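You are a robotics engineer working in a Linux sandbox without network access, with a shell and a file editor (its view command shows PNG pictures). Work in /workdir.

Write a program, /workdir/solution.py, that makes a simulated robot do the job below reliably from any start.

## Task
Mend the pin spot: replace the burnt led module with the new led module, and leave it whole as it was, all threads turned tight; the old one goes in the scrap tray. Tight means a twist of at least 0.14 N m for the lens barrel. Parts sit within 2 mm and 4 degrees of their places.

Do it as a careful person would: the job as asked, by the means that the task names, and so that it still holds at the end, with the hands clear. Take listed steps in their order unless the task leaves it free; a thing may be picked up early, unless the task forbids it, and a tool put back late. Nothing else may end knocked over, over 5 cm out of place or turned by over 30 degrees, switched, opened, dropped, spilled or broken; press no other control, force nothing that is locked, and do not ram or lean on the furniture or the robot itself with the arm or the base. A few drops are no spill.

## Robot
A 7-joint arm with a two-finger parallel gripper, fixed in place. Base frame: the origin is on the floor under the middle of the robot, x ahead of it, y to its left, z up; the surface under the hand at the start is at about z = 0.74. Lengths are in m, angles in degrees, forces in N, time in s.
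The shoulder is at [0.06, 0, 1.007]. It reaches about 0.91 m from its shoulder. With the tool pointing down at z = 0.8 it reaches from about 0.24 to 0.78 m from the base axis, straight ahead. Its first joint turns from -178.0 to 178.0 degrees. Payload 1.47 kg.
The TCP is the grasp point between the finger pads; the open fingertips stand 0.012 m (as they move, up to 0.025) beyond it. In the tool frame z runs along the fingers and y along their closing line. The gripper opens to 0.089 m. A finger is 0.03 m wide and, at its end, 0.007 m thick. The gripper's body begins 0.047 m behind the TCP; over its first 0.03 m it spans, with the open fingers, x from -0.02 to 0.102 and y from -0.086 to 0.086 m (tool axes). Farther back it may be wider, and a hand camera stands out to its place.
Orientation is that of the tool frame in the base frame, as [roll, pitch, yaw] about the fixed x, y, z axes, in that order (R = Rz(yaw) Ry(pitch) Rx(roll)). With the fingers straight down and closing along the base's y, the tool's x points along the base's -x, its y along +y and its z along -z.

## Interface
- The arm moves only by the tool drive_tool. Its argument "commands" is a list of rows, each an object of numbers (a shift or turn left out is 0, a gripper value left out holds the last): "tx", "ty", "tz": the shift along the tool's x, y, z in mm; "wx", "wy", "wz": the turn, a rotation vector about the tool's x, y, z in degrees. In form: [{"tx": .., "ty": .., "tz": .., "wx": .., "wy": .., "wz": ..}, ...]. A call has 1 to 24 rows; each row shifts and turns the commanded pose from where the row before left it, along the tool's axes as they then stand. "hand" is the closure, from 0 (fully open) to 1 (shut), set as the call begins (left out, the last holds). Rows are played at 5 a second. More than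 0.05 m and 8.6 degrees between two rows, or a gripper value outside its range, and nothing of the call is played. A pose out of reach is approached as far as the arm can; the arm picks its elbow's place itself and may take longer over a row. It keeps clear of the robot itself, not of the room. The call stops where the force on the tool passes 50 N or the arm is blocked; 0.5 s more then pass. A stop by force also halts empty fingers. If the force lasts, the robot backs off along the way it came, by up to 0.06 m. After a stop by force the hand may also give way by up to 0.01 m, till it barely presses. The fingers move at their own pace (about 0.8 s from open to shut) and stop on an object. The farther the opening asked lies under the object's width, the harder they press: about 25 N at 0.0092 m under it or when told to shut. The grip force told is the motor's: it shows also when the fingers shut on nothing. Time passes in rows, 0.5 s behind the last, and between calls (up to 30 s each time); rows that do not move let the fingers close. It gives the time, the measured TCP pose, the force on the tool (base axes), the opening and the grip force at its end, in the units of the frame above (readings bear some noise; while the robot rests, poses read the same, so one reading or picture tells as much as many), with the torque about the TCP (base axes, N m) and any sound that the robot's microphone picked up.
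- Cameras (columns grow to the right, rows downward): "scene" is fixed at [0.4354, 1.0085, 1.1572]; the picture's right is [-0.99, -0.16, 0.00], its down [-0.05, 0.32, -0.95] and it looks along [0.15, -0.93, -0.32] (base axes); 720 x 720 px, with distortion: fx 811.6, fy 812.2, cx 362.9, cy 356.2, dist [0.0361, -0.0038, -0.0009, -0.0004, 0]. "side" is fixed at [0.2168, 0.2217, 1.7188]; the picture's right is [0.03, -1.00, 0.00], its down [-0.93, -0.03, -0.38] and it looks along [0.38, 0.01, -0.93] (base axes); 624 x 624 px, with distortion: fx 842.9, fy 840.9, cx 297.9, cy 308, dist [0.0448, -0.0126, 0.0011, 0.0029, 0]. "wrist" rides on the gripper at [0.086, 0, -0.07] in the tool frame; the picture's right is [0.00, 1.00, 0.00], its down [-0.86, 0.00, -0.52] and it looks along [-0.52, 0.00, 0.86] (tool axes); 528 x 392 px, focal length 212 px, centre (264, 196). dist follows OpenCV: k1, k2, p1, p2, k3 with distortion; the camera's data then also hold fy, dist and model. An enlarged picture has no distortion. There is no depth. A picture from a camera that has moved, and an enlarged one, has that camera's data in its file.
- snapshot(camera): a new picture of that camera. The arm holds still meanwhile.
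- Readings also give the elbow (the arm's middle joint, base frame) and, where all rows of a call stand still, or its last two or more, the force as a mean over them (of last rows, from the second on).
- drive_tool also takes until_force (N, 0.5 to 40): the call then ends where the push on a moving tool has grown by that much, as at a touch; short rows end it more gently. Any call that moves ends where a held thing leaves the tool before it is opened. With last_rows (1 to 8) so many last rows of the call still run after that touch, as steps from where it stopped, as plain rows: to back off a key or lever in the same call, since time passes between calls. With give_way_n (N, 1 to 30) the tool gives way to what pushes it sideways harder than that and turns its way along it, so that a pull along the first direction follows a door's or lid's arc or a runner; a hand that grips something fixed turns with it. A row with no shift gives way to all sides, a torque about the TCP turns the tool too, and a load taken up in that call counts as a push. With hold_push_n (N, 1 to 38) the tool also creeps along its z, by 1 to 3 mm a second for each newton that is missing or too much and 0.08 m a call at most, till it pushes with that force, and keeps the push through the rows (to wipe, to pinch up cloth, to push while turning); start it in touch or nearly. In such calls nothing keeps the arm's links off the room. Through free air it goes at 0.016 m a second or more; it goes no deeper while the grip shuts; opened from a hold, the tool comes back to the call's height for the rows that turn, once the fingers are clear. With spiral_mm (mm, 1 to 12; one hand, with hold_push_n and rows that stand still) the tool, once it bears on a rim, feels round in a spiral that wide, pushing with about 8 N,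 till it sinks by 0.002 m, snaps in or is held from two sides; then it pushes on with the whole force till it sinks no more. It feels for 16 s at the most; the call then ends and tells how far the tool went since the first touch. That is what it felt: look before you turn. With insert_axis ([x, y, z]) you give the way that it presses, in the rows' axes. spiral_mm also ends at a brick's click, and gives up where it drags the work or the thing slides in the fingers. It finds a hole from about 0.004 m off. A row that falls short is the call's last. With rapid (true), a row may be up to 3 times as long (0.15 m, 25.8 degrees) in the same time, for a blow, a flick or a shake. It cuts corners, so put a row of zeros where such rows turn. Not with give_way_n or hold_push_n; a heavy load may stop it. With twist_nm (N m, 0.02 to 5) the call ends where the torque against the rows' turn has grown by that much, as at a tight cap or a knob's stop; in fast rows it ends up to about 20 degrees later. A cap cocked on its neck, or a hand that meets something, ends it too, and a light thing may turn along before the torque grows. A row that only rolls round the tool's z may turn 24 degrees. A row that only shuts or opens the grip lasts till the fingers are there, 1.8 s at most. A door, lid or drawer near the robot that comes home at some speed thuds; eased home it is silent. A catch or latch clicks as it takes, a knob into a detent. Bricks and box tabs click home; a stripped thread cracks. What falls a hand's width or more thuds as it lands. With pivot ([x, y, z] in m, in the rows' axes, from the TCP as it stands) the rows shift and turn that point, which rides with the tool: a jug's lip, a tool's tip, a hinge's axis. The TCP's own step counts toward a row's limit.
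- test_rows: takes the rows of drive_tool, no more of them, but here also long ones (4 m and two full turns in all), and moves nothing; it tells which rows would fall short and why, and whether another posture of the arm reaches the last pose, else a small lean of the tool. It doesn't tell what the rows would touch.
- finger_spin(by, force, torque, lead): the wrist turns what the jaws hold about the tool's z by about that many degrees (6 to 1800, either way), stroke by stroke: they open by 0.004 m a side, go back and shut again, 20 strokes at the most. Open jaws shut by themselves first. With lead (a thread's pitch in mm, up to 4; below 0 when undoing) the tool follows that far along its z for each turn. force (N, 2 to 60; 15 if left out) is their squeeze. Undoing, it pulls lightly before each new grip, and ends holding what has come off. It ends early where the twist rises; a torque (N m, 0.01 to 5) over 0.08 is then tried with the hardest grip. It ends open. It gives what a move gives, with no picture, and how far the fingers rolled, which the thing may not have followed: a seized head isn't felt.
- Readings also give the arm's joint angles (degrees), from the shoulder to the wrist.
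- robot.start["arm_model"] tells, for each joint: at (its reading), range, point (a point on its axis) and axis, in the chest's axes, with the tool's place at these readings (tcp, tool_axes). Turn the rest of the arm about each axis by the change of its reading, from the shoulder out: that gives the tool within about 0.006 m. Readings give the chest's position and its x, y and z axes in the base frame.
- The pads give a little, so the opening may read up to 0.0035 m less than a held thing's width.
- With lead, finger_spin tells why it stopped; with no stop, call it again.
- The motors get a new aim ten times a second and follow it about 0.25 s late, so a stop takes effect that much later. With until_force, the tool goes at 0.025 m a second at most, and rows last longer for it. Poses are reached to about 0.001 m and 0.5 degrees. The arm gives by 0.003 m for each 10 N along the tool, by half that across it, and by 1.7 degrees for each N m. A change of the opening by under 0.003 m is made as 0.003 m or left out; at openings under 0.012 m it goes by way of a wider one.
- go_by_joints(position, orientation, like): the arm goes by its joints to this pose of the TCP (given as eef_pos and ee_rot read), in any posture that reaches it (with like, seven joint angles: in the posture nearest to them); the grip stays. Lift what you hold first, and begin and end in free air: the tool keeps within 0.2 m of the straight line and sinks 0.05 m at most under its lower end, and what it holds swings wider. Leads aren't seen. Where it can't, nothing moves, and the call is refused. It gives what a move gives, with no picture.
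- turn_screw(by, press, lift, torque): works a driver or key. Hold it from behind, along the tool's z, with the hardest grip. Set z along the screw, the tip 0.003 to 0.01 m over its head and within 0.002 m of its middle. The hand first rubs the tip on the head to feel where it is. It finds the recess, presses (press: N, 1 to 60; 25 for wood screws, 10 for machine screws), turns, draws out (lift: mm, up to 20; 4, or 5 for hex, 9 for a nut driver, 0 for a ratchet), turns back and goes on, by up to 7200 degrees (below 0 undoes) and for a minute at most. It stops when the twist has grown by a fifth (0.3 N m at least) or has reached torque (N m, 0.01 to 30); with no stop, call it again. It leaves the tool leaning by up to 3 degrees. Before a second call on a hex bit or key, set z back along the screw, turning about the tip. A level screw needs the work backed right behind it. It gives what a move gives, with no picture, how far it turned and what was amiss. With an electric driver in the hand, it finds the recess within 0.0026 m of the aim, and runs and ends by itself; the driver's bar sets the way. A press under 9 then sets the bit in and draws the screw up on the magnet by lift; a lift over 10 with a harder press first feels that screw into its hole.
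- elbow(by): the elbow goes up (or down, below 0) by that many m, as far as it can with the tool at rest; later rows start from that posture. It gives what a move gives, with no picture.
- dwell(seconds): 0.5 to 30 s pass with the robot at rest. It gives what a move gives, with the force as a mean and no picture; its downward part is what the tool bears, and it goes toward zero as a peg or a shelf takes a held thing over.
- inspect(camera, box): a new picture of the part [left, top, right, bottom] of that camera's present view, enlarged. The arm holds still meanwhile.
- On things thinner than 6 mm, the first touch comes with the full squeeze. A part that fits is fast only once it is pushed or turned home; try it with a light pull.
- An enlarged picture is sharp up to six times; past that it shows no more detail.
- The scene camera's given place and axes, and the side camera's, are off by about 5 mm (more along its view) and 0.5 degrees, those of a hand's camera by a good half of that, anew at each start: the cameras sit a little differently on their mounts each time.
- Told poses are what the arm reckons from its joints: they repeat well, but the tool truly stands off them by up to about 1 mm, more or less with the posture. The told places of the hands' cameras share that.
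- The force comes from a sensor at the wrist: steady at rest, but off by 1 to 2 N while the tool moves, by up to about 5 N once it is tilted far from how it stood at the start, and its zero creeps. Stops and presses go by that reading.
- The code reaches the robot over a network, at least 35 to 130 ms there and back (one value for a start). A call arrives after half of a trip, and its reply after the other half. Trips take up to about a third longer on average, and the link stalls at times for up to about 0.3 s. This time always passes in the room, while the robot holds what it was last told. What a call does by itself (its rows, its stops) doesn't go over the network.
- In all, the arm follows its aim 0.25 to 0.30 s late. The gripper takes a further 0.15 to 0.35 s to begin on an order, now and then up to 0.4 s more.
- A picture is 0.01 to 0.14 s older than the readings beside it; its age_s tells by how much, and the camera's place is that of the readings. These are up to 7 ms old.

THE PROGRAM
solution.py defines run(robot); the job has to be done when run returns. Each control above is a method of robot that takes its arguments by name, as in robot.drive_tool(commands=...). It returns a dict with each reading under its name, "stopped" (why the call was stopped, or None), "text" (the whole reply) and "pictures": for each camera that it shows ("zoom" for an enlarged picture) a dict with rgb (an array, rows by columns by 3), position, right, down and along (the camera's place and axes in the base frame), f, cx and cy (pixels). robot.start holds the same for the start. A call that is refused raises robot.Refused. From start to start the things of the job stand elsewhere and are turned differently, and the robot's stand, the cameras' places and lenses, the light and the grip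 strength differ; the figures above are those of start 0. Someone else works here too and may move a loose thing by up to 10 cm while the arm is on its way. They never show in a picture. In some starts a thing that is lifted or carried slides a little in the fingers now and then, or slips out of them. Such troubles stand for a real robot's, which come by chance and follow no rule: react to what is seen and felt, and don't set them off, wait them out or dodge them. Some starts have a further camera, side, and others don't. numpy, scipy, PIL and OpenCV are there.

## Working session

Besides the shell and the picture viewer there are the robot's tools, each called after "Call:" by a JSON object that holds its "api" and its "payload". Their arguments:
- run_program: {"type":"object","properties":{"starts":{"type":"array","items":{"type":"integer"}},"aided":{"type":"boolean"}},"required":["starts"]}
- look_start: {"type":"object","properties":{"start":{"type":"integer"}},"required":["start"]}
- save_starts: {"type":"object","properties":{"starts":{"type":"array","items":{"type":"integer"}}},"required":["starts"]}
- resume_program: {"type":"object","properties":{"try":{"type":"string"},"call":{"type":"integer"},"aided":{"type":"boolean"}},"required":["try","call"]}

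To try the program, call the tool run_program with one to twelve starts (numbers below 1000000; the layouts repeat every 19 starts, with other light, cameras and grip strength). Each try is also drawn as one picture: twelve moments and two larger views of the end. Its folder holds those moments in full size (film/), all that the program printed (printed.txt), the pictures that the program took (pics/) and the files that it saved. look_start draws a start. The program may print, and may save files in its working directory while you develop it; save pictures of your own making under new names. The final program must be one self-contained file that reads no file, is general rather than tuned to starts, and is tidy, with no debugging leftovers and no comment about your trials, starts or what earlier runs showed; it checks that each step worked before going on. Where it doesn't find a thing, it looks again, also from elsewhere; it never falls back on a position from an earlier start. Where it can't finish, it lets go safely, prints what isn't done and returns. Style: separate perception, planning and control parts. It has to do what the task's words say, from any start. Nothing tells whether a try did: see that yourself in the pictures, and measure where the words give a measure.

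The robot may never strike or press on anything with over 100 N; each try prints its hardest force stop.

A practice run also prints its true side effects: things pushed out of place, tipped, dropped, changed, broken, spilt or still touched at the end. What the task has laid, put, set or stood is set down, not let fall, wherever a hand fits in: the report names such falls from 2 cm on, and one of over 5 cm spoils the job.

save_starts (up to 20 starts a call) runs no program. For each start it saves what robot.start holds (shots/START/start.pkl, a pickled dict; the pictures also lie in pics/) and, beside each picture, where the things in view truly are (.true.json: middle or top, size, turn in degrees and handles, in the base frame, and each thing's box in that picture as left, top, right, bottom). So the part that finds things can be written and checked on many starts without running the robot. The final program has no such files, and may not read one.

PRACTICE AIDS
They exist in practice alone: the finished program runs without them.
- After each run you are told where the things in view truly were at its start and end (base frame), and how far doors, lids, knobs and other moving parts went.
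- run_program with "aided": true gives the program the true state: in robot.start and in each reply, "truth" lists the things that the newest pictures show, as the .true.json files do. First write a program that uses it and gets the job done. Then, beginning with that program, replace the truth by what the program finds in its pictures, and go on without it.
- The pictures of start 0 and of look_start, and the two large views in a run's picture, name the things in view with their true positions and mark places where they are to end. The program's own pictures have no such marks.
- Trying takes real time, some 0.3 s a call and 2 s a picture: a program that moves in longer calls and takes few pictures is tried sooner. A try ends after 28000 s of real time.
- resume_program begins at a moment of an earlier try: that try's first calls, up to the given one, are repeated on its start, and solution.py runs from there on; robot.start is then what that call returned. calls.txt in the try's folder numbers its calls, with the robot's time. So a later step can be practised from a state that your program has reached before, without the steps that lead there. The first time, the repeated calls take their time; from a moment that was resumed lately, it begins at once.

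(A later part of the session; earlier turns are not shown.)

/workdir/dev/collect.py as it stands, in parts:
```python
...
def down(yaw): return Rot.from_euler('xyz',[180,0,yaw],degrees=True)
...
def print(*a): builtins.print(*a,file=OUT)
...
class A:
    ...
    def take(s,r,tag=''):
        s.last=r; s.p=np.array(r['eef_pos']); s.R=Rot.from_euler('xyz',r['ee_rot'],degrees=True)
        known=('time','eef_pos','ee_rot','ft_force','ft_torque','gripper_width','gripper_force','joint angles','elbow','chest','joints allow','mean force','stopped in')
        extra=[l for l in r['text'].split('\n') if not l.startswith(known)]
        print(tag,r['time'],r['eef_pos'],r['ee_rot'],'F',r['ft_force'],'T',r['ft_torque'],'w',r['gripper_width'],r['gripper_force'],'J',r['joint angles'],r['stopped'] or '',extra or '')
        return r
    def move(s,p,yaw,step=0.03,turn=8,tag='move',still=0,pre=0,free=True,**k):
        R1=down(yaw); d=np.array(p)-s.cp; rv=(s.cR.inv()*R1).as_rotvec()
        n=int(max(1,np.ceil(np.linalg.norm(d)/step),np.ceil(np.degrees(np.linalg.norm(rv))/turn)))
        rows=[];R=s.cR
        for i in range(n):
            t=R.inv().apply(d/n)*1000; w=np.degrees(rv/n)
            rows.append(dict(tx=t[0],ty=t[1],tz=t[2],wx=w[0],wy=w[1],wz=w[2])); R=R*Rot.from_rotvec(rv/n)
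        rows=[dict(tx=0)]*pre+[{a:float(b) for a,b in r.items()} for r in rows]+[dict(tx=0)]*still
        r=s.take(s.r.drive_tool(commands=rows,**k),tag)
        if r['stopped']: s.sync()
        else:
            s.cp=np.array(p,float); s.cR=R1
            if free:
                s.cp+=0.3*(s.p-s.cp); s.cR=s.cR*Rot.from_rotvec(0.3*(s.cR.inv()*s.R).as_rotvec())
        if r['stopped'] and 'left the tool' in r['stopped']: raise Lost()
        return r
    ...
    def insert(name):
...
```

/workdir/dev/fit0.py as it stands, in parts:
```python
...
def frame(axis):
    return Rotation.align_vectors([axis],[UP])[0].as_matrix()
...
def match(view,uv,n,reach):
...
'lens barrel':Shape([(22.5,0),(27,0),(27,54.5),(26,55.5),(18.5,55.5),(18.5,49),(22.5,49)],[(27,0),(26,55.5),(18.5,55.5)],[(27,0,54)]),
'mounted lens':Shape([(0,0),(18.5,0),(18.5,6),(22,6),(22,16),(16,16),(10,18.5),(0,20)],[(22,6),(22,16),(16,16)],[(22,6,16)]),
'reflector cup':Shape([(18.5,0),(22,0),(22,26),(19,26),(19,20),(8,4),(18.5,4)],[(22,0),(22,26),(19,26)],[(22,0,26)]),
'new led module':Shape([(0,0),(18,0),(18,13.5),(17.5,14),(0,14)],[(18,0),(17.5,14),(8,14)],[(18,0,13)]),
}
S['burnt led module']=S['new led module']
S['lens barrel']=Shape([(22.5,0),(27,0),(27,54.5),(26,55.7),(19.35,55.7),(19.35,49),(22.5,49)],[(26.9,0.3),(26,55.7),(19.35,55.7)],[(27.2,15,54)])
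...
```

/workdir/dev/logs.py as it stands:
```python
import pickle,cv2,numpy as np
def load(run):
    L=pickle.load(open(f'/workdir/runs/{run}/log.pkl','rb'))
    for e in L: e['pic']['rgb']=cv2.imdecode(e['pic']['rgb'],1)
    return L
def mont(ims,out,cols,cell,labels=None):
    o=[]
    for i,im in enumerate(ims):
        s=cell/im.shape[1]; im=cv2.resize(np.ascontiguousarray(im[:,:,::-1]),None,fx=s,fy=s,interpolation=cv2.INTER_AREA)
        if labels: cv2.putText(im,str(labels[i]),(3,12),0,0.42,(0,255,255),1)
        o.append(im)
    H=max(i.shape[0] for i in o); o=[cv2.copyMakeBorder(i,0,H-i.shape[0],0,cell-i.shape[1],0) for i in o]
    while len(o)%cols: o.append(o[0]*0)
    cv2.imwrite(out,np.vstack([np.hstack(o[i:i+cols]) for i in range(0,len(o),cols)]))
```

```bash
cd /workdir; cat > /tmp/a.py <<'E'
import sys,time; sys.path.insert(0,'dev')
from logs import *; from fit0 import *
np.set_printoptions(suppress=True,precision=2,linewidth=200)
ims=[]
for r in ['009_start1','009_start9','010_start13','010_start16']:
    L=load(r)
    for e in [L[0],L[1],[e for e in L if e['tag']=='over new led module'][0]]:
        rgb=e['pic']['rgb']; f=cv2.GaussianBlur(rgb.astype(np.float32),(0,0),0.8)+3
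        t=np.median(f[20:200,100:430].reshape(-1,3),0); l=np.log(f/t); lum=l.mean(2); warm=l[...,0]-l[...,2]; sat=np.log(t[2]/t[0])
        m=np.zeros_like(rgb); m[...,0]=255*(warm>0.45*sat); m[...,1]=255*(lum<-0.75); m[...,2]=255*(lum>0.4)
        ims+=[rgb,m]; print(r,t,round(sat,2))
mont(ims,'v/a.png',6,330)
E
python /tmp/a.py; python - <<'E'
import json,glob,numpy as np,pickle
for i in range(19):
    T={}
    for f in glob.glob(f'/workdir/shots/{i}/pics/*.true.json'):
        for t in json.load(open(f))['things']: T[t['name']]=t
    g=lambda n:(T[n]['centre'][:2],round(float(np.hypot(T[n]['centre'][0]-.06,T[n]['centre'][1])),3)) if n in T else None
    print(i,g('lens barrel'),g('new led module'),g('scrap tray'))
s=pickle.load(open('/workdir/shots/0/start.pkl','rb')); print(s['arm_model'])
E
```

```text
009_start1 [ 98.29 117.52 137.05] 0.33
009_start1 [ 96.3  115.25 136.  ] 0.35
009_start1 [ 89.26 107.52 126.18] 0.35
009_start9 [125.31 165.13 203.09] 0.48
009_start9 [111.71 146.73 181.73] 0.49
009_start9 [119.69 158.9  197.33] 0.5
010_start13 [106.44 141.35 173.14] 0.49
010_start13 [100.68 134.49 164.83] 0.49
010_start13 [ 81.78 107.46 133.27] 0.49
010_start16 [118.79 155.18 188.77] 0.46
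010_start16 [102.65 135.7  168.36] 0.49
010_start16 [100.47 125.01 154.72] 0.43
0 ([0.59, 0.3], 0.609) ([0.529, 0.096], 0.479) ([0.658, 0.006], 0.598)
1 ([0.64, 0.15], 0.599) ([0.583, -0.032], 0.524) None
2 ([0.64, 0.15], 0.599) ([0.508, -0.077], 0.455) ([0.639, -0.045], 0.581)
3 ([0.64, 0.2], 0.614) ([0.459, 0.063], 0.404) ([0.632, -0.043], 0.574)
4 ([0.69, 0.25], 0.678) ([0.653, -0.012], 0.593) None
5 ([0.69, 0.25], 0.678) ([0.574, 0.075], 0.519) ([0.701, 0.091], 0.647)
6 ([0.64, 0.25], 0.632) ([0.533, 0.09], 0.481) ([0.632, -0.018], 0.572)
7 ([0.59, 0.3], 0.609) ([0.603, 0.174], 0.57) ([0.496, 0.003], 0.436)
8 ([0.59, 0.2], 0.566) ([0.511, 0.068], 0.456) None
9 ([0.59, 0.25], 0.586) ([0.434, 0.062], 0.379) None
10 ([0.59, 0.15], 0.551) ([0.444, -0.009], 0.384) None
11 ([0.59, 0.2], 0.566) ([0.636, 0.046], 0.578) None
12 ([0.69, 0.1], 0.638) ([0.75, -0.061], 0.693) ([0.605, -0.035], 0.546)
13 ([0.64, 0.1], 0.589) ([0.704, -0.023], 0.644) ([0.542, -0.097], 0.492)
14 ([0.59, 0.1], 0.539) ([0.443, -0.032], 0.384) ([0.616, -0.062], 0.559)
15 ([0.59, 0.15], 0.551) ([0.433, -0.003], 0.373) ([0.612, -0.109], 0.563)
16 ([0.59, 0.25], 0.586) ([0.669, 0.111], 0.619) ([0.528, 0.117], 0.482)
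17 ([0.64, 0.25], 0.632) ([0.534, 0.147], 0.496) ([0.659, 0.056], 0.602)
18 ([0.64, 0.3], 0.653) ([0.695, 0.184], 0.661) None
{'at': [-91.86, -47.13, 57.31, 125.28, 38.23, 85.99, 131.64], 'range': [[-175.0, 175.0], [-116.0, 118.0], [-175.0, 175.0], [-3.0, 181.0], [-175.0, 175.0], [-95.0, 178.0], [-175.0, 175.0]], 'point': [[0.06, 0.0, 0.0], [0.06, 0.0, 0.0], [0.067, 0.2146, 0.1993], [0.1105, 0.1939, 0.2201], [0.3763, -0.0326, 0.257], [0.3763, -0.0326, 0.257], [0.4269, -0.0894, 0.16]], 'axis': [[0.0, 0.0, 1.0], [0.9995, -0.0325, 0.0], [0.0238, 0.7325, 0.6803], [0.5584, 0.5547, -0.6168], [0.6632, -0.7452, -0.0697], [0.747, 0.6648, 0.0007], [0.0006, 0.0003, -1.0]], 'slides': [False, False, False, False, False, False, False], 'tcp': [0.427, -0.0893, 0.0102], 'tool_axes': [[-1.0, -0.0005, -0.0006], [-0.0005, 1.0, 0.0003], [0.0006, 0.0003, -1.0]]}
```

View /workdir/v/a.png

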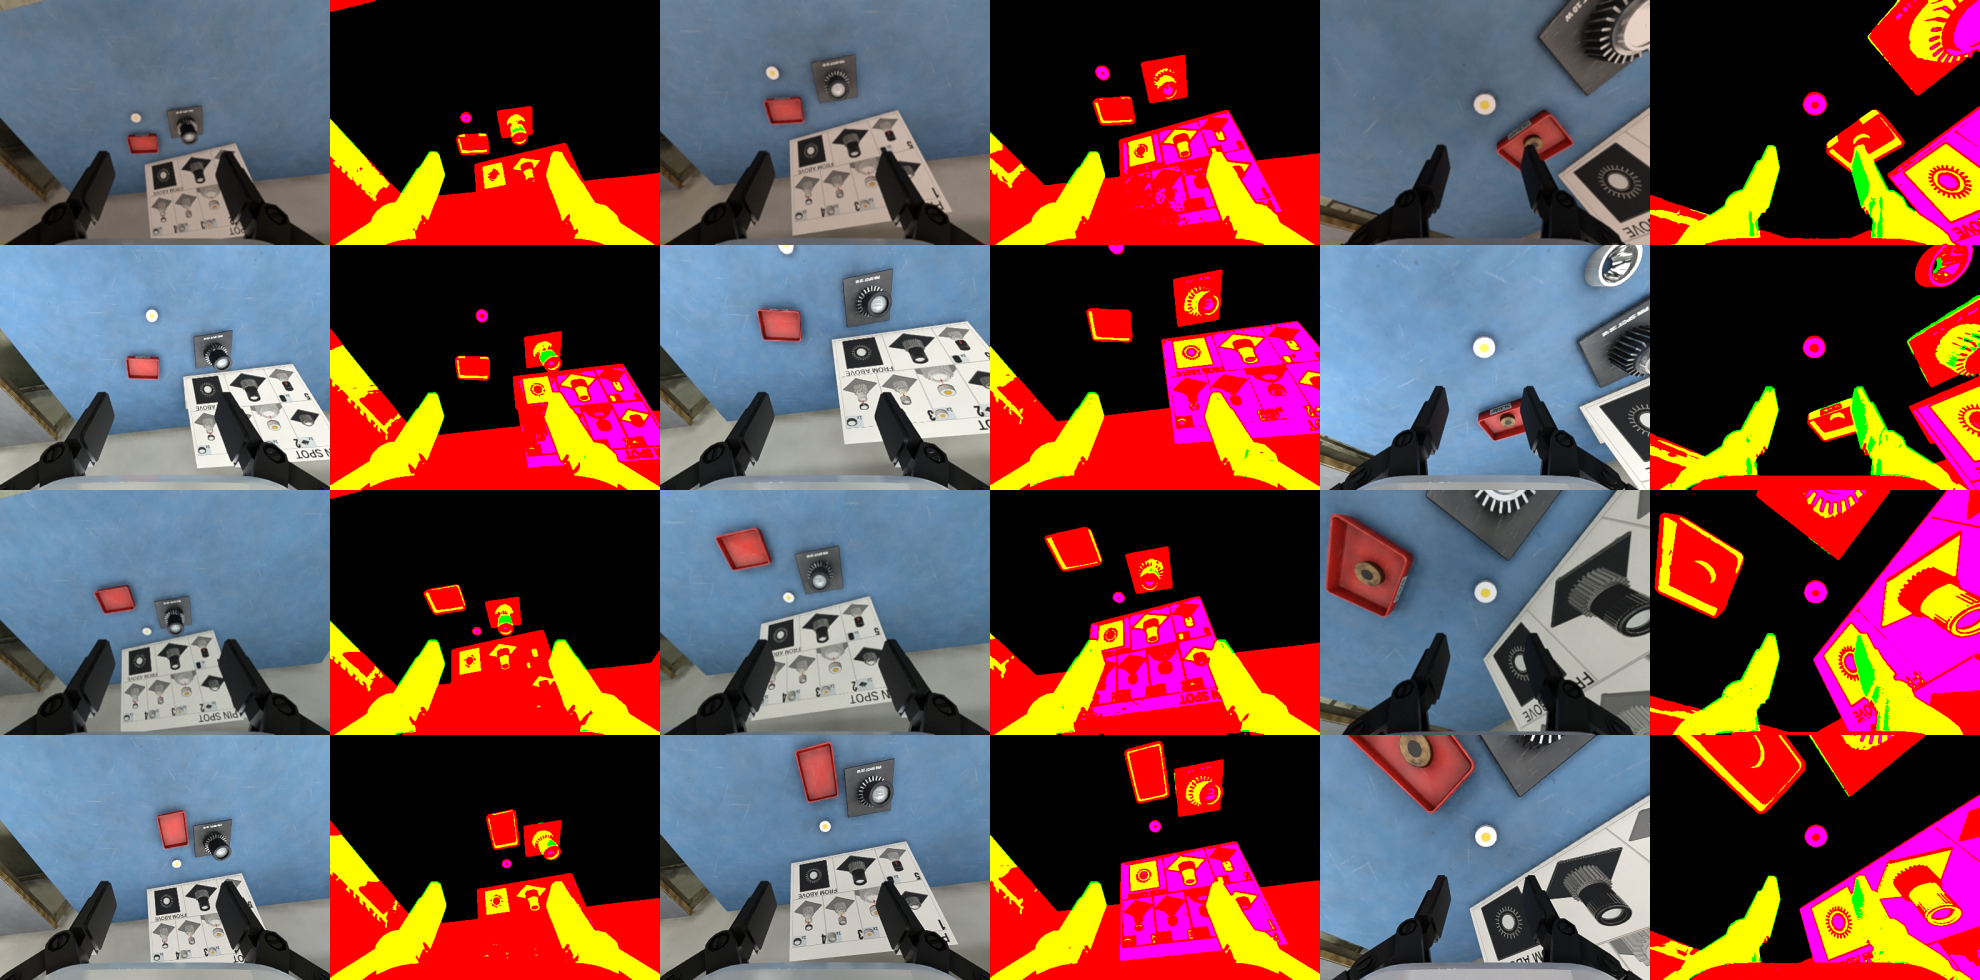

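```bash
cd /workdir; cat > dev/sol.py <<'E'
"""Mend the pin spot: swap its burnt led module for the new one and close it up again.

Perception finds the things in pictures of the wrist camera, planning picks grasps, free
spots and paths over a height map, control drives the arm, and Job puts the steps together.
Lengths are in m and angles in degrees unless a comment says otherwise.
"""
from dataclasses import dataclass

import cv2
import numpy as np
from scipy.optimize import least_squares
from scipy.spatial.transform import Rotation


class Setback(Exception):
    """A step went wrong in a way that a fresh look and another try may put right."""


class Failure(Exception):
    """The job cannot go on."""


# ======================================================================================
# Geometry
# ======================================================================================

UP = np.array([0.0, 0.0, 1.0])


def unit(vectors):
    return vectors / np.linalg.norm(vectors, axis=-1, keepdims=True)


def wrap(angle):
    return (angle + 180) % 360 - 180


def turn(x=0.0, y=0.0, z=0.0):
    """The matrix of a rotation vector."""
    return Rotation.from_rotvec([x, y, z], degrees=True).as_matrix()


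def turn_vector(axes):
    return Rotation.from_matrix(axes).as_rotvec(degrees=True)


def circle(radius, height, count):
    angle = np.linspace(0, 2 * np.pi, count, endpoint=False)
    return np.c_[radius * np.cos(angle), radius * np.sin(angle), np.full(count, height)]


def rectangle(size, height):
    corners = np.array([[-1, -1], [1, -1], [1, 1], [-1, 1]]) * np.array(size) / 2
    return np.c_[corners, np.full(4, height)]


def lattice(xs, ys, zs):
    return np.stack(np.meshgrid(xs, ys, zs, indexing="ij"), axis=-1).reshape(-1, 3)


class Pose:
    """A frame: its origin and its axes as columns."""

    def __init__(self, point, axes=np.eye(3)):
        self.point = np.array(point, float)
        self.axes = axes

    def __matmul__(self, other):
        return Pose(self.carry(other.point), self.axes @ other.axes)

    def inverse(self):
        return Pose(-self.point @ self.axes, self.axes.T)

    def carry(self, points):
        return self.point + points @ self.axes.T

    def local(self, points):
        return (points - self.point) @ self.axes

    def shifted(self, step):
        return Pose(self.point + step, self.axes)

    def raised(self, height):
        return self.shifted(height * UP)

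    @property
    def axis(self):
        return self.axes[:, 2]

    @property
    def tilt(self):
        return np.degrees(np.arccos(np.clip(self.axis[2], -1, 1)))


def apart(first, second):
    """The level distance between two points."""
    return np.linalg.norm(first[:2] - second[:2])


# ======================================================================================
# The things of the job
# ======================================================================================

class Shape:
    """A body of revolution about z, given in mm as (radius, height) corners.

    profiles outline its section, rings are the circles that show as edges, and walls
    (radius, from, to) are the cylinders whose flanks show against the background.
    """

    CELL = 0.25

    def __init__(self, profiles, rings, walls):
        self.profiles = [np.array(profile, float) for profile in profiles]
        self.rings = np.array(rings, float).reshape(-1, 2)
        self.walls = np.array(walls, float).reshape(-1, 3)
        section = np.zeros((400, 600), np.uint8)
        for profile in self.profiles:
            cv2.fillPoly(section, [np.int32(profile[:, ::-1] / self.CELL + [10.5, 0.5])], 1)
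        self.section = cv2.erode(section, np.ones((3, 3), np.uint8)) > 0
        self.hull = np.vstack([circle(r, h, 24) for r, h in np.vstack(self.profiles) / 1000])

    def with_on_top(self, other, height):
        """This shape with another one standing in it at that height."""
        rise = 1000 * height
        return Shape(self.profiles + [profile + [0, rise] for profile in other.profiles],
                     np.vstack([self.rings, other.rings + [0, rise]]),
                     np.vstack([self.walls, other.walls + [0, rise, rise]]))

    def visible(self, points, eye):
        steps = np.geomspace(0.0008, 0.07, 22)[:, None, None]
        cells = (points + steps * unit(eye - points)) * 1000 / self.CELL
        rows = np.clip(np.hypot(cells[..., 0], cells[..., 1]) + 0.5, 0, 399).astype(int)
        columns = np.clip(cells[..., 2] + 10.5, 0, 599).astype(int)
        return ~self.section[rows, columns].any(axis=0)

    def edges(self, eye, gap):
        """Points on the edges that are seen from eye, and the edges' directions there."""
        points = [circle(r, h, int(2 * np.pi * r / gap)) for r, h in self.rings / 1000]
        directions = [unit(np.cross(UP, ring)) for ring in points]
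        distance, heading = np.hypot(*eye[:2]), np.arctan2(eye[1], eye[0])
        for radius, low, high in self.walls / 1000:
            if distance > 1.3 * radius:
                angles = heading + np.array([-1, 1]) * np.arccos(radius / distance)
                heights = np.arange(low + gap / 2, high, gap)
                for x, y in zip(radius * np.cos(angles), radius * np.sin(angles)):
                    points.append(lattice(x, y, heights))
                    directions.append(np.tile(UP, (len(heights), 1)))
        points, directions = np.vstack(points), np.vstack(directions)
        seen = self.visible(points, eye)
        return points[seen], directions[seen]


@dataclass(frozen=True, eq=False)
class Part:
    """A round part of the lamp. Its frame lies in the middle of its foot, z to its top."""

    name: str
    shape: Shape
    radius: float
    height: float
    wall: tuple         # the heights between which the fingers can hold it
    grip: float         # the TCP's height over its foot in an upright grasp
    seat: float         # its foot's height over the table once it is put into the lamp
    entry: float        # how far over the seat its foot meets the part below
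    scorched: bool = False

    def middle(self, pose):
        return pose.carry(UP * self.height / 2)

    def resting(self, point, axes):
        """The part's pose with its middle over the point and its lowest edge level with it."""
        pose = Pose(point - axes[:, 2] * self.height / 2, axes)
        return pose.raised(point[2] - pose.carry(self.shape.hull)[:, 2].min())


MODULE_SHAPE = Shape([[(0, 0), (18, 0), (18, 13), (17.1, 14.3), (0, 14.3)]],
                     rings=[(18, 3.1), (17.05, 14.3), (8.1, 14.4)], walls=[(18, 2, 13)])
CUP_SHAPE = Shape([[(18.5, 0), (22, 0), (22, 26), (19, 26), (19, 20), (8, 4), (18.5, 4)]],
                  rings=[(22.1, -0.1), (22.1, 26), (19, 26.2)], walls=[(22.1, 0, 26)])
LENS_SHAPE = Shape([[(0, 0), (18.5, 0), (18.5, 6), (22, 6), (22, 15.2), (16.6, 15.2), (0, 20)]],
                   rings=[(21.9, 6), (22, 15.3), (16.6, 15.2)], walls=[(22, 6, 15)])
BARREL_SHAPE = Shape([[(22.5, 0), (27, 0), (27, 54.5), (26, 55.7), (19.35, 55.7), (19.35, 49),
                       (22.5, 49)]],
                     rings=[(26.9, 0.3), (26, 55.7), (19.35, 55.7)], walls=[(27.2, 15, 54)])
BODY_SHAPE = Shape([[(0, 0), (41, 0), (41, 50), (27, 50), (27, 51), (22, 51), (22, 58),
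                     (18.5, 58), (18.5, 54), (0, 54)]],
                   rings=[(22, 58), (18.5, 58), (18.5, 54)], walls=[])

BURNT = Part("burnt led module", MODULE_SHAPE, 0.018, 0.014, (0.002, 0.013), 0.030, 0.054, 0.004,
             scorched=True)
NEW = Part("new led module", MODULE_SHAPE, 0.018, 0.014, (0.002, 0.013), 0.030, 0.054, 0.004)
CUP = Part("reflector cup", CUP_SHAPE, 0.022, 0.026, (0.0, 0.026), 0.029, 0.064, 0.004)
LENS = Part("mounted lens", LENS_SHAPE, 0.022, 0.020, (0.006, 0.015), 0.0305, 0.084, 0.006)
BARREL = Part("lens barrel", BARREL_SHAPE, 0.027, 0.056, (0.015, 0.054), 0.040, 0.057, 0.047)

TIGHT_SEAT = 0.051      # the barrel's foot over the table when it is screwed home
THREAD_LEAD = 0.002
PLATE_SIZE, PLATE_HEIGHT = (0.13, 0.13), 0.008
TRAY_SIZE, TRAY_HEIGHT, TRAY_FLOOR = (0.12, 0.09), 0.025, 0.004


# ======================================================================================
# Perception
# ======================================================================================

NOMINAL_MOUNT = Pose([0.086, 0, -0.0705], turn(y=-31.13) @ turn(z=90))


def sample(image, pixels):
    pixels = np.atleast_2d(pixels.astype(np.float32))
    pixels = pixels if pixels.ndim == 3 else pixels[None]
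    return cv2.remap(image, pixels[..., 0], pixels[..., 1], cv2.INTER_LINEAR)


class View:
    """A picture of the wrist camera, with its geometry and its edges."""

    def __init__(self, picture, tool, mount):
        self.tool, self.camera = tool, tool @ mount
        self.focal, self.centre = picture["f"], np.array([picture["cx"], picture["cy"]])
        self.rgb = cv2.GaussianBlur(np.asarray(picture["rgb"], np.float32), (0, 0), 0.6) + 3
        tone = cv2.GaussianBlur(np.sqrt(self.rgb), (0, 0), 0.8)
        self.dx = cv2.Sobel(tone, cv2.CV_32F, 1, 0) / 8
        self.dy = cv2.Sobel(tone, cv2.CV_32F, 0, 1) / 8
        power = (self.dx ** 2 + self.dy ** 2).sum(axis=2)
        self.grain = max(0.03, float(np.sqrt(np.percentile(power, 40))))
        doubled = np.dstack([(self.dx ** 2 - self.dy ** 2).sum(axis=2),
                             (2 * self.dx * self.dy).sum(axis=2)])
        self.edge_field = doubled / (power + (3 * self.grain) ** 2)[..., None]

    def project(self, points):
        local = self.camera.local(points)
        return self.centre + self.focal * local[..., :2] / np.maximum(local[..., 2:], 1e-3)

    def point_at(self, pixel, height):
        ray = self.camera.axes @ np.r_[(pixel - self.centre) / self.focal, 1]
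        return self.camera.point + ray * (height - self.camera.point[2]) / ray[2]

    def contains(self, pixels):
        return ((pixels > 3) & (pixels < np.array(self.rgb.shape[1::-1]) - 4)).all(axis=-1)

    def read(self, mask, points):
        """Whether each of the points is seen on the mask."""
        return sample(mask.astype(np.float32), self.project(points)) > 0.5

    def table_mask(self, table_colour):
        ratio = np.log(self.rgb / table_colour)
        brightness, fading = ratio.mean(axis=2), ratio[..., 0] - ratio[..., 2]
        blueness = np.log(table_colour[2] / table_colour[0])
        return (fading < 0.45 * blueness) & (brightness > -0.75) & (brightness < 0.45)

    def tray_mask(self):
        return self.rgb[..., 0] > 1.45 * self.rgb[..., 1:].max(axis=2)

    def outline(self, shape, pose, gap=0.002):
        """The shape's edge points in view: in its own frame, as pixels, and their normals."""
        points, directions = shape.edges(pose.local(self.camera.point), gap)
        pixels = self.project(pose.carry(points))
        along = unit(self.project(pose.carry(points + 1e-4 * directions)) - pixels)
        keep = self.contains(pixels)
        return points[keep], pixels[keep], (along[:, ::-1] * [-1, 1])[keep]

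    def nearest_edges(self, pixels, normals, reach):
        """The edge within reach along each normal, and how clear it is (0 to 1)."""
        offsets = np.arange(-reach - 1, reach + 1.01, 0.5)
        line = pixels[:, None] + offsets[:, None] * normals[:, None]
        dx, dy = sample(self.dx, line), sample(self.dy, line)
        nx, ny = normals[:, 0, None, None], normals[:, 1, None, None]
        across = np.linalg.norm(dx * nx + dy * ny, axis=2)
        along = np.linalg.norm(dy * nx - dx * ny, axis=2)[:, 1:-1]
        before, here, after = across[:, :-2], across[:, 1:-1], across[:, 2:]
        peak = (here >= before) & (here > after) & (here > 2 * along)
        nearness = np.exp(-0.5 * (offsets[1:-1] / reach) ** 2)
        best = np.arange(len(pixels)), (peak * nearness * here / (here + 4 * self.grain)).argmax(1)
        bend = np.maximum(2 * here[best] - before[best] - after[best], 1e-6)
        offset = offsets[1:-1][best[1]] + np.clip((after[best] - before[best]) / bend, -1, 1) / 4
        clarity = peak[best] * here[best] ** 2 / (here[best] ** 2 + (3 * self.grain) ** 2)
        return pixels + offset[:, None] * normals, clarity


@dataclass
class Fit:
    pose: Pose
    quality: float      # the share of the shape's edges that the pictures bear out


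def slide_onto_edges(view, shape, pose, reach):
    """Shifts the pose level, by up to reach, to where its outline meets the most edges."""
    points, pixels, normals = view.outline(shape, pose, gap=0.003)
    if len(points) < 20:
        return Fit(pose, 0.0)
    middle = pose.carry(points.mean(axis=0))
    scale = view.focal / np.linalg.norm(middle - view.camera.point)
    stride = max(1, int(0.0006 * scale))
    span = stride * (int(reach * scale / stride) + 1)
    field = cv2.GaussianBlur(view.edge_field, (0, 0), 0.6 * stride)
    field = cv2.copyMakeBorder(field, span, span, span, span, cv2.BORDER_CONSTANT)
    votes = 0
    for (u, v), (a, b) in zip(np.int32(pixels + 0.5), normals):
        window = field[v:v + 2 * span + 1:stride, u:u + 2 * span + 1:stride]
        votes = votes + window @ np.float32([a * a - b * b, 2 * a * b])
    row, column = np.unravel_index(votes.argmax(), votes.shape)
    pixel = view.project(middle) + stride * np.array([column, row]) - span
    return Fit(pose.shifted(view.point_at(pixel, middle[2]) - middle), votes.max() / len(points))


def settle_on_edges(views, shape, pose, freedoms):
    """Fits the first so many of x, y, z and the two tilts to the edges near the outline."""

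    def moved(change):
        change = np.r_[change, np.zeros(5 - freedoms)]
        return Pose(pose.point + change[:3] / 1000, pose.axes @ turn(*change[3:]))

    def misfit(change):
        trial = moved(change)
        return np.concatenate([clarity * ((view.project(trial.carry(points)) - found) * normals).sum(1)
                               for view, points, normals, found, clarity in matches])

    for reach in (6, 4, 2.5, 2):
        matches = []
        for view in views:
            points, pixels, normals = view.outline(shape, pose)
            if len(points) < 20:
                return Fit(pose, 0.0)
            matches.append((view, points, normals, *view.nearest_edges(pixels, normals, reach)))
        solution = least_squares(misfit, np.zeros(freedoms), loss="cauchy", f_scale=reach / 4,
                                 max_nfev=8)
        pose = moved(solution.x)
    clarity = np.concatenate([match[-1] for match in matches])
    return Fit(pose, float(np.mean(clarity * (np.abs(solution.fun) <= 1.2 * clarity))))


def fit_shape(views, shape, guesses, reach, freedoms=5, keep=4):
    """The best fit of the shape to the views, starting within reach of the guesses."""
    fits = []
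    for view in views:
        rough = [slide_onto_edges(view, shape, guess, reach) for guess in guesses]
        for start in sorted(rough, key=lambda fit: -fit.quality)[:keep]:
            fit = settle_on_edges([view], shape, start.pose, freedoms)
            fits.append(fit if len(views) == 1 else settle_on_edges(views, shape, fit.pose, freedoms))
    return max(fits, key=lambda fit: fit.quality)


def looks_scorched(views, part, pose):
    """Whether the part's wall and rim are brown."""
    points = np.vstack([circle(part.radius, np.mean(part.wall), 24),
                        circle(0.9 * part.radius, part.wall[1] + 0.0013, 24)])
    colours = []
    for view in views:
        seen = points[part.shape.visible(points, pose.local(view.camera.point))]
        colours.extend(sample(view.rgb, view.project(pose.carry(seen)))[0])
    red, _, blue = np.median(colours, axis=0)
    return red > 1.3 * blue


def find_part(views, part, guesses, reach, keep=4):
    """The part's pose, or None if the views do not show it near the guesses."""
    fit = fit_shape(views, part.shape, guesses, reach, keep=keep)
    if fit.quality > 0.55 and looks_scorched(views, part, fit.pose) == part.scorched:
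        return fit.pose
    return None


def all_attitudes():
    """Axes for a part that may lie any way up."""
    yield np.eye(3)
    yield turn(y=180)
    for tilt, count in ((20, 8), (45, 12), (70, 16), (90, 24), (110, 16), (135, 12), (160, 8)):
        for heading in np.linspace(0, 360, count, endpoint=False):
            yield turn(z=heading) @ turn(y=tilt)


def calibrate_mount(views, barrel):
    """The camera's place on the hand and the barrel's pose, from views all round the barrel.

    Gives None if the views do not agree.
    """
    top = UP * BARREL.height
    guesses = [barrel.raised(height) for height in np.arange(-0.008, 0.009, 0.002)]
    fits = [fit_shape([view], BARREL.shape, guesses, 0.015, freedoms=3) for view in views]
    sightings = [view.camera.local(fit.pose.carry(top)) for view, fit in zip(views, fits)]

    def unpack(values):
        return (NOMINAL_MOUNT @ Pose(values[:3] / 1000, turn(*values[3:6])),
                barrel.shifted(np.r_[values[6:], 0] / 1000))

    def misfit(values):
        mount, pose = unpack(values)
        errors = []
        for view, seen in zip(views, sightings):
            error = 1000 * ((view.tool @ mount).local(pose.carry(top)) - seen)
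            errors.extend(error - 0.7 * (error @ unit(seen)) * unit(seen))  # depth is less sure
        return np.r_[errors, values[:3] * 0.04, values[3:6] * 0.5]

    solution = least_squares(misfit, np.zeros(8))
    if min(fit.quality for fit in fits) < 0.45 or np.abs(solution.fun).max() > 0.8:
        return None
    return unpack(solution.x)


class Grid:
    """Maps of the table top: rows run along x, columns along y."""

    ORIGIN, CELL, SHAPE = np.array([0.1, -0.6]), 0.0025, (400, 560)

    @classmethod
    def points(cls, height):
        xs, ys = (start + cls.CELL * np.arange(n) for start, n in zip(cls.ORIGIN, cls.SHAPE))
        return lattice(xs, ys, height).reshape(*cls.SHAPE, 3)

    @classmethod
    def cells(cls, points):
        cells = np.int32(np.round((points[..., :2] - cls.ORIGIN) / cls.CELL))
        return np.clip(cells, 0, np.array(cls.SHAPE) - 1)

    @classmethod
    def read(cls, grid, points):
        cells = cls.cells(points)
        return grid[cells[..., 0], cells[..., 1]]

    @classmethod
    def cover(cls, points):
        """The cells under the points' convex hull."""
        mask = np.zeros(cls.SHAPE, np.uint8)
        cv2.fillConvexPoly(mask, cv2.convexHull(cls.cells(points)[:, ::-1].copy()), 1)
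        return mask > 0

    @classmethod
    def depth(cls, mask):
        """How far inside the mask each cell lies."""
        return cv2.distanceTransform(mask.astype(np.uint8), cv2.DIST_L2, 5) * cls.CELL

    @classmethod
    def opened(cls, mask, radius):
        """The mask without whatever is too narrow for a disc of that radius."""
        return cls.depth(cls.depth(mask) <= radius) <= radius + cls.CELL


def find_rectangle(inside, outside, size, table):
    """The pose of a rectangle of inside cells bordered by outside cells, or None."""
    maps = [mask[::2, ::2].astype(np.float32) for mask in (inside, outside)]
    steps = 2 * Grid.CELL * np.arange(-24, 25)
    offsets = lattice(steps, steps, 0).reshape(len(steps), len(steps), 3)
    best, pose = 1.3, None
    for heading in np.arange(0, 180, 3):
        beyond = (np.abs(offsets @ turn(z=heading))[..., :2] - np.array(size) / 2).max(axis=2)
        kernels = beyond < 0, (beyond > 0) & (beyond < 0.015)
        score = sum(cv2.filter2D(cells, -1, np.float32(kernel / kernel.sum()))
                    for cells, kernel in zip(maps, kernels))
        if score.max() > best:
            cell = np.array(np.unravel_index(score.argmax(), score.shape))
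            best = score.max()
            pose = Pose(np.r_[Grid.ORIGIN + 2 * Grid.CELL * cell, table], turn(z=heading))
    return pose


class Scene:
    """What is known of the table and the things on it."""

    def __init__(self, table):
        self.table = table
        self.table_colour = None
        self.lamp = None
        self.tray = None
        self.parts = {}         # the poses of the parts whose places are known
        self.clutter = np.zeros(Grid.SHAPE, bool)       # neither bare table nor a known thing

    def seat(self, part):
        return Pose(self.lamp.point).raised(part.seat)

    def stack(self):
        """The parts that stand in the lamp, from the bottom up."""
        inside = [part for part, pose in self.parts.items()
                  if apart(pose.point, self.lamp.point) < 0.008 and pose.tilt < 20]
        return sorted(inside, key=lambda part: part.middle(self.seat(part))[2])

    def move_lamp(self, point):
        step = (point - self.lamp.point) * [1, 1, 0]
        for part in self.stack():
            self.parts[part] = self.parts[part].shifted(step)
        self.lamp = self.lamp.shifted(step)

    def solids(self):
        """The corner points of each known convex thing."""
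        yield self.lamp.carry(np.vstack([rectangle(PLATE_SIZE, h) for h in (0, PLATE_HEIGHT)]))
        yield self.lamp.carry(np.vstack([circle(0.041, h, 24) for h in (0, TIGHT_SEAT)]))
        yield self.lamp.carry(circle(0.022, NEW.seat + NEW.entry, 24))
        yield self.tray.carry(np.vstack([rectangle(TRAY_SIZE, h) for h in (0, TRAY_HEIGHT)]))
        for part, pose in self.parts.items():
            yield pose.carry(part.shape.hull)

    def update(self, views):
        """Takes in overview pictures. Tells whether they show the lamp and the tray."""
        ground, rim = Grid.points(self.table), Grid.points(self.table + TRAY_HEIGHT / 2)
        if self.table_colour is None:
            near = lattice(np.arange(0.35, 0.7, 0.01), np.arange(-0.3, 0.5, 0.01), self.table)
            self.table_colour = np.median(sample(views[0].rgb, views[0].project(near))[0], axis=0)
        bare = np.any([view.read(view.table_mask(self.table_colour), ground) for view in views], 0)
        red = np.any([view.read(view.tray_mask(), rim) for view in views], axis=0) & ~bare
        lamp = find_rectangle(~bare & ~red, bare | red, PLATE_SIZE, self.table)
        tray = find_rectangle(red, ~red, TRAY_SIZE, self.table)
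        if lamp is None or tray is None:
            return False
        self.tray = tray
        if self.lamp is None:
            self.lamp = lamp
            self.parts = {part: self.seat(part) for part in (BURNT, CUP, LENS)}
            self.parts[BARREL] = Pose(lamp.point).raised(TIGHT_SEAT)
        elif apart(lamp.point, self.lamp.point) > 0.007:
            self.move_lamp(lamp.point)
        self.lamp = Pose(self.lamp.point, lamp.axes)
        self.parts = {part: pose for part, pose in self.parts.items()
                      if bare[Grid.cover(pose.carry(part.shape.hull))].mean() < 0.6}
        explained = np.all([view.read(self.silhouettes(view), ground)
                            | ~view.contains(view.project(ground)) for view in views], axis=0)
        self.clutter = Grid.opened(~bare & ~explained, 0.004)
        return True

    def silhouettes(self, view):
        mask = np.zeros(view.rgb.shape[:2], np.uint8)
        for corners in self.solids():
            cv2.fillConvexPoly(mask, cv2.convexHull(np.int32(view.project(corners) + 0.5)), 1)
        return cv2.dilate(mask, np.ones((7, 7), np.uint8))

    def small_clutter(self):
        return self.clutter & ~Grid.opened(self.clutter, 0.04)

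    def note(self, part, pose):
        """Records where a part is; the clutter round it was the part itself."""
        self.parts[part] = pose
        near = np.linalg.norm((Grid.points(0) - part.middle(pose))[..., :2], axis=2) < 0.06
        self.clutter &= ~(near & self.small_clutter())

    def strays(self):
        """Where unknown things of a part's size lie, the free-standing ones first."""
        count, labels = cv2.connectedComponents(self.small_clutter().astype(np.uint8))
        attached = Grid.depth(~Grid.opened(self.clutter, 0.04)) < 0.006
        points = Grid.points(self.table)
        blobs = [labels == label for label in range(1, count)]
        blobs = [blob for blob in blobs if 2e-4 < blob.sum() * Grid.CELL ** 2 < 80e-4]
        blobs.sort(key=lambda blob: (attached[blob].any(), -blob.sum()))
        return [points[blob].mean(axis=0) for blob in blobs]


# ======================================================================================
# Planning
# ======================================================================================

SHOULDER = np.array([0.06, 0.0, 1.007])
FULL_OPENING = 0.089
SPINS = np.arange(-160, 161, 10)    # the tool's yaw from the arm's heading, within the wrist's range
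HOME_YAW = 135
PITCH_RANGE = (-28, 68)             # above 0 the camera goes up, below 0 toward the table


def heading(point):
    return np.degrees(np.arctan2(point[1] - SHOULDER[1], point[0] - SHOULDER[0]))


def tool_axes(yaw, pitch=0.0):
    return turn(z=yaw) @ turn(x=180) @ turn(y=pitch)


def yaw_of(tool):
    """The tool's yaw, counted so that turning between two of them suits the wrist."""
    yaw = np.degrees(np.arctan2(tool.axes[0, 1], -tool.axes[1, 1]))
    return heading(tool.point) + wrap(yaw - heading(tool.point))


def reachable(tool):
    """Whether the arm's wrist can stand where this pose of the tool needs it."""
    spin = abs(yaw_of(tool) - heading(tool.point))
    outward = turn(z=heading(tool.point))[:, 0]
    wrist = tool.point - 0.247 * tool.axis - 0.076 * unit(outward - (outward @ tool.axis) * tool.axis)
    steep = tool.tilt < 135
    return 0.23 < np.linalg.norm(wrist - SHOULDER) < 0.64 and spin < (35 if steep else 163)


def fingertip(opening):
    """How far the fingertips stand beyond the TCP."""
    return np.interp(opening, [0.02, 0.036, 0.044, 0.054, 0.07, 0.089],
                     [0.025, 0.0243, 0.0234, 0.022, 0.0185, 0.012])


def hand_points(opening):
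    """Points on the fingers, the gripper's body, the camera and the wrist, in the tool frame."""
    points = []
    for back, thickness in ((0, 0.007), (0.016, 0.015), (0.03, 0.028), (0.05, 0.04)):
        across = opening / 2 + np.linspace(0, thickness, 4)
        points.append(lattice(np.linspace(-0.015, 0.015, 5), np.r_[across, -across],
                              fingertip(opening) - back))
    points.append(lattice(np.linspace(-0.02, 0.02, 5), np.linspace(-0.086, 0.086, 19), -0.047))
    points.append(lattice(np.linspace(0.02, 0.105, 9), np.linspace(-0.05, 0.05, 11), [-0.047, -0.09]))
    points += [circle(0.047, height, 24) for height in (-0.077, -0.11, -0.15, -0.2, -0.25)]
    return np.vstack(points)


def blend(start, goal, share):
    """The tool pose that share of the way from start to goal."""
    yaws = np.array([yaw_of(start), yaw_of(goal)])
    leans = np.array([turn_vector(tool_axes(yaw).T @ pose.axes) for yaw, pose in zip(yaws, (start, goal))])
    weights = np.array([1 - share, share])
    return Pose(weights @ [start.point, goal.point], tool_axes(weights @ yaws) @ turn(*weights @ leans))


def pad_place(part, pose, axes, later):
    """The TCP at which the pads hold most of the part's wall, or None if they hold too little.

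    The fingertips keep off what the part rests on, and off the table that it will rest on
    once it is turned by later about the closing line.
    """
    middle = Pose(part.middle(pose), axes)
    wall = middle.local(pose.carry(lattice(0, 0, np.linspace(*part.wall, 20))))
    hull = middle.local(pose.carry(part.shape.hull))
    tips = lattice(np.arange(-0.03, 0.03, 0.001), 0, np.arange(-0.02, 0.022, 0.001))
    for up in (axes[2], (axes @ turn(y=later))[2]):
        tips = tips[tips @ up - 0.015 * abs(up[0]) > (hull @ up).min() + 0.0025]
    offsets = wall - tips[:, None]
    held = ((np.abs(offsets[..., 0]) < 0.014) & (offsets[..., 2] < 0) & (offsets[..., 2] > -0.03)).mean(1)
    if not len(tips) or held.max() < 0.3:
        return None
    best = np.argmax(held - 10 * np.linalg.norm(tips - [0, 0, 0.012], axis=1))
    return middle.carry(tips[best] - fingertip(2 * part.radius) * UP)


def resting_pitches(axis):
    """(tilt, tool pitch) for each way in which a part held with this axis can be set down.

    The axis is in the tool frame. Upright comes first and upside down last.
    """
    angle = np.degrees(np.arctan2(axis[0], -axis[2]))
    options = [(abs(tilt), wrap(angle - tilt)) for tilt in (0, -90, 90, 180)]
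    return [option for option in options if PITCH_RANGE[0] <= option[1] <= PITCH_RANGE[1]]


class Planner:
    """Grasps, free spots and paths over a height map of the scene."""

    def __init__(self, scene, without=None):
        self.scene = scene
        known = scene.parts
        scene.parts = {part: pose for part, pose in known.items() if part is not without}
        solids = list(scene.solids())
        scene.parts = known
        # Unknown things are as tall as the barrel at least; wide ones lean back like a tent.
        heights = scene.clutter * np.clip(2.75 * Grid.depth(scene.clutter), 0.06, 0.28)
        hollow = Grid.cover(scene.tray.carry(rectangle(np.array(TRAY_SIZE) - 0.012, 0)))
        for corners in solids:
            top = corners[:, 2].max() - scene.table
            solid = Grid.cover(corners) * top
            if np.isclose(top, TRAY_HEIGHT):
                solid[hollow] = TRAY_FLOOR
            heights = np.maximum(heights, solid)
        self.room = Grid.depth(heights == 0)
        self.close, self.wide = (cv2.dilate(np.float32(heights), np.ones((size, size), np.uint8))
                                 for size in (3, 9))

    def clearance(self, points, heights):
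        return (points[:, 2] - self.scene.table - Grid.read(heights, points)).min()

    def cost(self, tool, opening, yaw):
        """Low for a tool pose that is roomy and near the wished yaw; infinite if it won't do."""
        points = tool.carry(hand_points(opening))
        if not reachable(tool) or self.clearance(points, self.close) < 0.001:
            return np.inf
        cramped = self.clearance(points, self.wide) < 0.001
        return abs(yaw_of(tool) - yaw) + 150 * cramped + 300 * (not reachable(tool.raised(0.07)))

    def route(self, start, goal, body, margin):
        """Poses from start to goal, or to over it, that keep the body margin over everything."""
        length = max(apart(start.point, goal.point), 0.003 * abs(yaw_of(goal) - yaw_of(start)),
                     0.003 * abs(goal.tilt - start.tilt))
        shares = np.linspace(0, 1, 3 * int(length / 0.03 + 1) + 1)
        poses = [blend(start, goal, share) for share in shares]
        lifts = np.array([max(0, margin - self.clearance(pose.carry(body), self.wide)) for pose in poses])
        slack = np.maximum(np.abs(shares[:, None] - shares) - shares[3], 0) * length
        eased = (lifts - slack).max(axis=1)
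        return [pose.raised(lift) for pose, lift in zip(poses[::3], eased[::3])] + [goal.raised(lifts[-1])]

    def viewpoint(self, point, yaw):
        """A tool pose at the point, or as near it as the arm reaches, with room for the hand."""
        while not reachable(Pose(point + 0.03 * UP, tool_axes(heading(point)))):
            inward = -turn(z=heading(point))[:, 0]
            point = point + 0.01 * inward * np.sign(apart(point, SHOULDER) - 0.45)
        tools = [Pose(point, tool_axes(heading(point) + spin)) for spin in SPINS]
        hand = hand_points(FULL_OPENING)
        return min(tools, key=lambda tool: abs(yaw_of(tool) - yaw)
                   + 5000 * max(0, 0.015 - self.clearance(tool.carry(hand), self.wide)))

    def grasp(self, part, pose, yaw):
        """The tool pose and opening for taking the part; a tipped one so that it can be righted."""
        options = []
        for axes, pitch in self.grasp_axes(pose):
            axis = pose.axis @ axes
            for tilt, later in resting_pitches(axis):
                point = (pose.carry(part.grip * UP) if -axis[2] > 0.999
                         else pad_place(part, pose, axes, later - pitch))
                if point is None:
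                    continue
                for gap in (0.016, 0.007):
                    tool, opening = Pose(point, axes), 2 * part.radius + gap
                    cost = self.cost(tool, opening, yaw) + 100 * (gap < 0.01)
                    options.append((cost + 20 * tilt + 15 * abs(pitch), tool, opening))
        cost, tool, opening = min(options, key=lambda option: option[0], default=(np.inf, None, None))
        if np.isinf(cost):
            raise Setback(f"there is no room to grasp the {part.name}")
        return tool, opening

    @staticmethod
    def grasp_axes(pose):
        """Tool axes whose closing line is square to the part's axis, with their pitches."""
        if abs(pose.tilt - 90) > 60:
            lean = Rotation.align_vectors([pose.axis * np.sign(pose.axis[2])], [UP])[0].as_matrix()
            pitches = (0, -20, 20) if pose.tilt < 90 else (0, -20, 20, 65)
            return [(lean @ tool_axes(heading(pose.point) + spin, pitch), pitch)
                    for spin in SPINS for pitch in pitches]
        along = np.degrees(np.arctan2(pose.axis[1], pose.axis[0]))
        return [(tool_axes(yaw, pitch), pitch) for yaw in (along, along + 180)
                for pitch in (0, -20, 20, 40, 65)]

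    def placing(self, part, held, point, tilt, pitch, yaw):
        """(cost, tool pose) for setting the held part down on the point.

        A part that has to lie on its side gets its top toward the robot, ready to be righted.
        """
        options = [(np.inf, None)]
        for spin in SPINS:
            axes = tool_axes(heading(point) + spin, pitch)
            pose = part.resting(point, axes @ held.axes)
            if tilt != 90 or pose.axis @ turn(z=heading(point))[:, 0] < -0.9:
                tool = pose @ held.inverse()
                options.append((self.cost(tool, 2 * part.radius + 0.012, yaw), tool))
        return min(options, key=lambda option: option[0])

    def free_spot(self, part, held, near, yaw):
        """A bare spot near that point where the held part can be set down, and the tool pose."""
        spots = Grid.points(self.scene.table)[::6, ::6].reshape(-1, 3)
        distance = np.linalg.norm((spots - SHOULDER)[:, :2], axis=1)
        behind = spots + 0.13 * unit((SHOULDER - spots) * [1, 1, 0])
        room = Grid.read(self.room, spots)
        for tilt, pitch in resting_pitches(held.axis):
            if tilt == 0:
                good = (room > 0.075) & (distance > 0.33) & (distance < 0.64)
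            else:
                good = (room > 0.1) & (Grid.read(self.room, behind) > 0.09) & (np.abs(distance - 0.53) < 0.03)
            for spot in sorted(spots[good], key=lambda spot: apart(spot, near))[:200:4]:
                cost, tool = self.placing(part, held, spot, tilt, pitch, yaw)
                if cost < 300:
                    return spot, tool
        raise Setback(f"there is no room to set the {part.name} down")

    def stroke(self, point):
        """The yaws between which the hand can turn freely at the barrel, lower one first."""
        hand = hand_points(2 * BARREL.radius + 0.012)
        for low, high in ((40, 160), (-160, -40), (70, 160), (-160, -70), (110, 160), (-160, -110)):
            tools = [Pose(point, tool_axes(heading(point) + spin)) for spin in range(low, high + 1, 10)]
            if min(self.clearance(tool.carry(hand), self.close) for tool in tools) > 0.008:
                return heading(point) + low, heading(point) + high
        raise Setback("there is no room to turn the lens barrel")


# ======================================================================================
# Control
# ======================================================================================

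class Slipped(Setback):
    """The held part left the fingers."""


class Arm:
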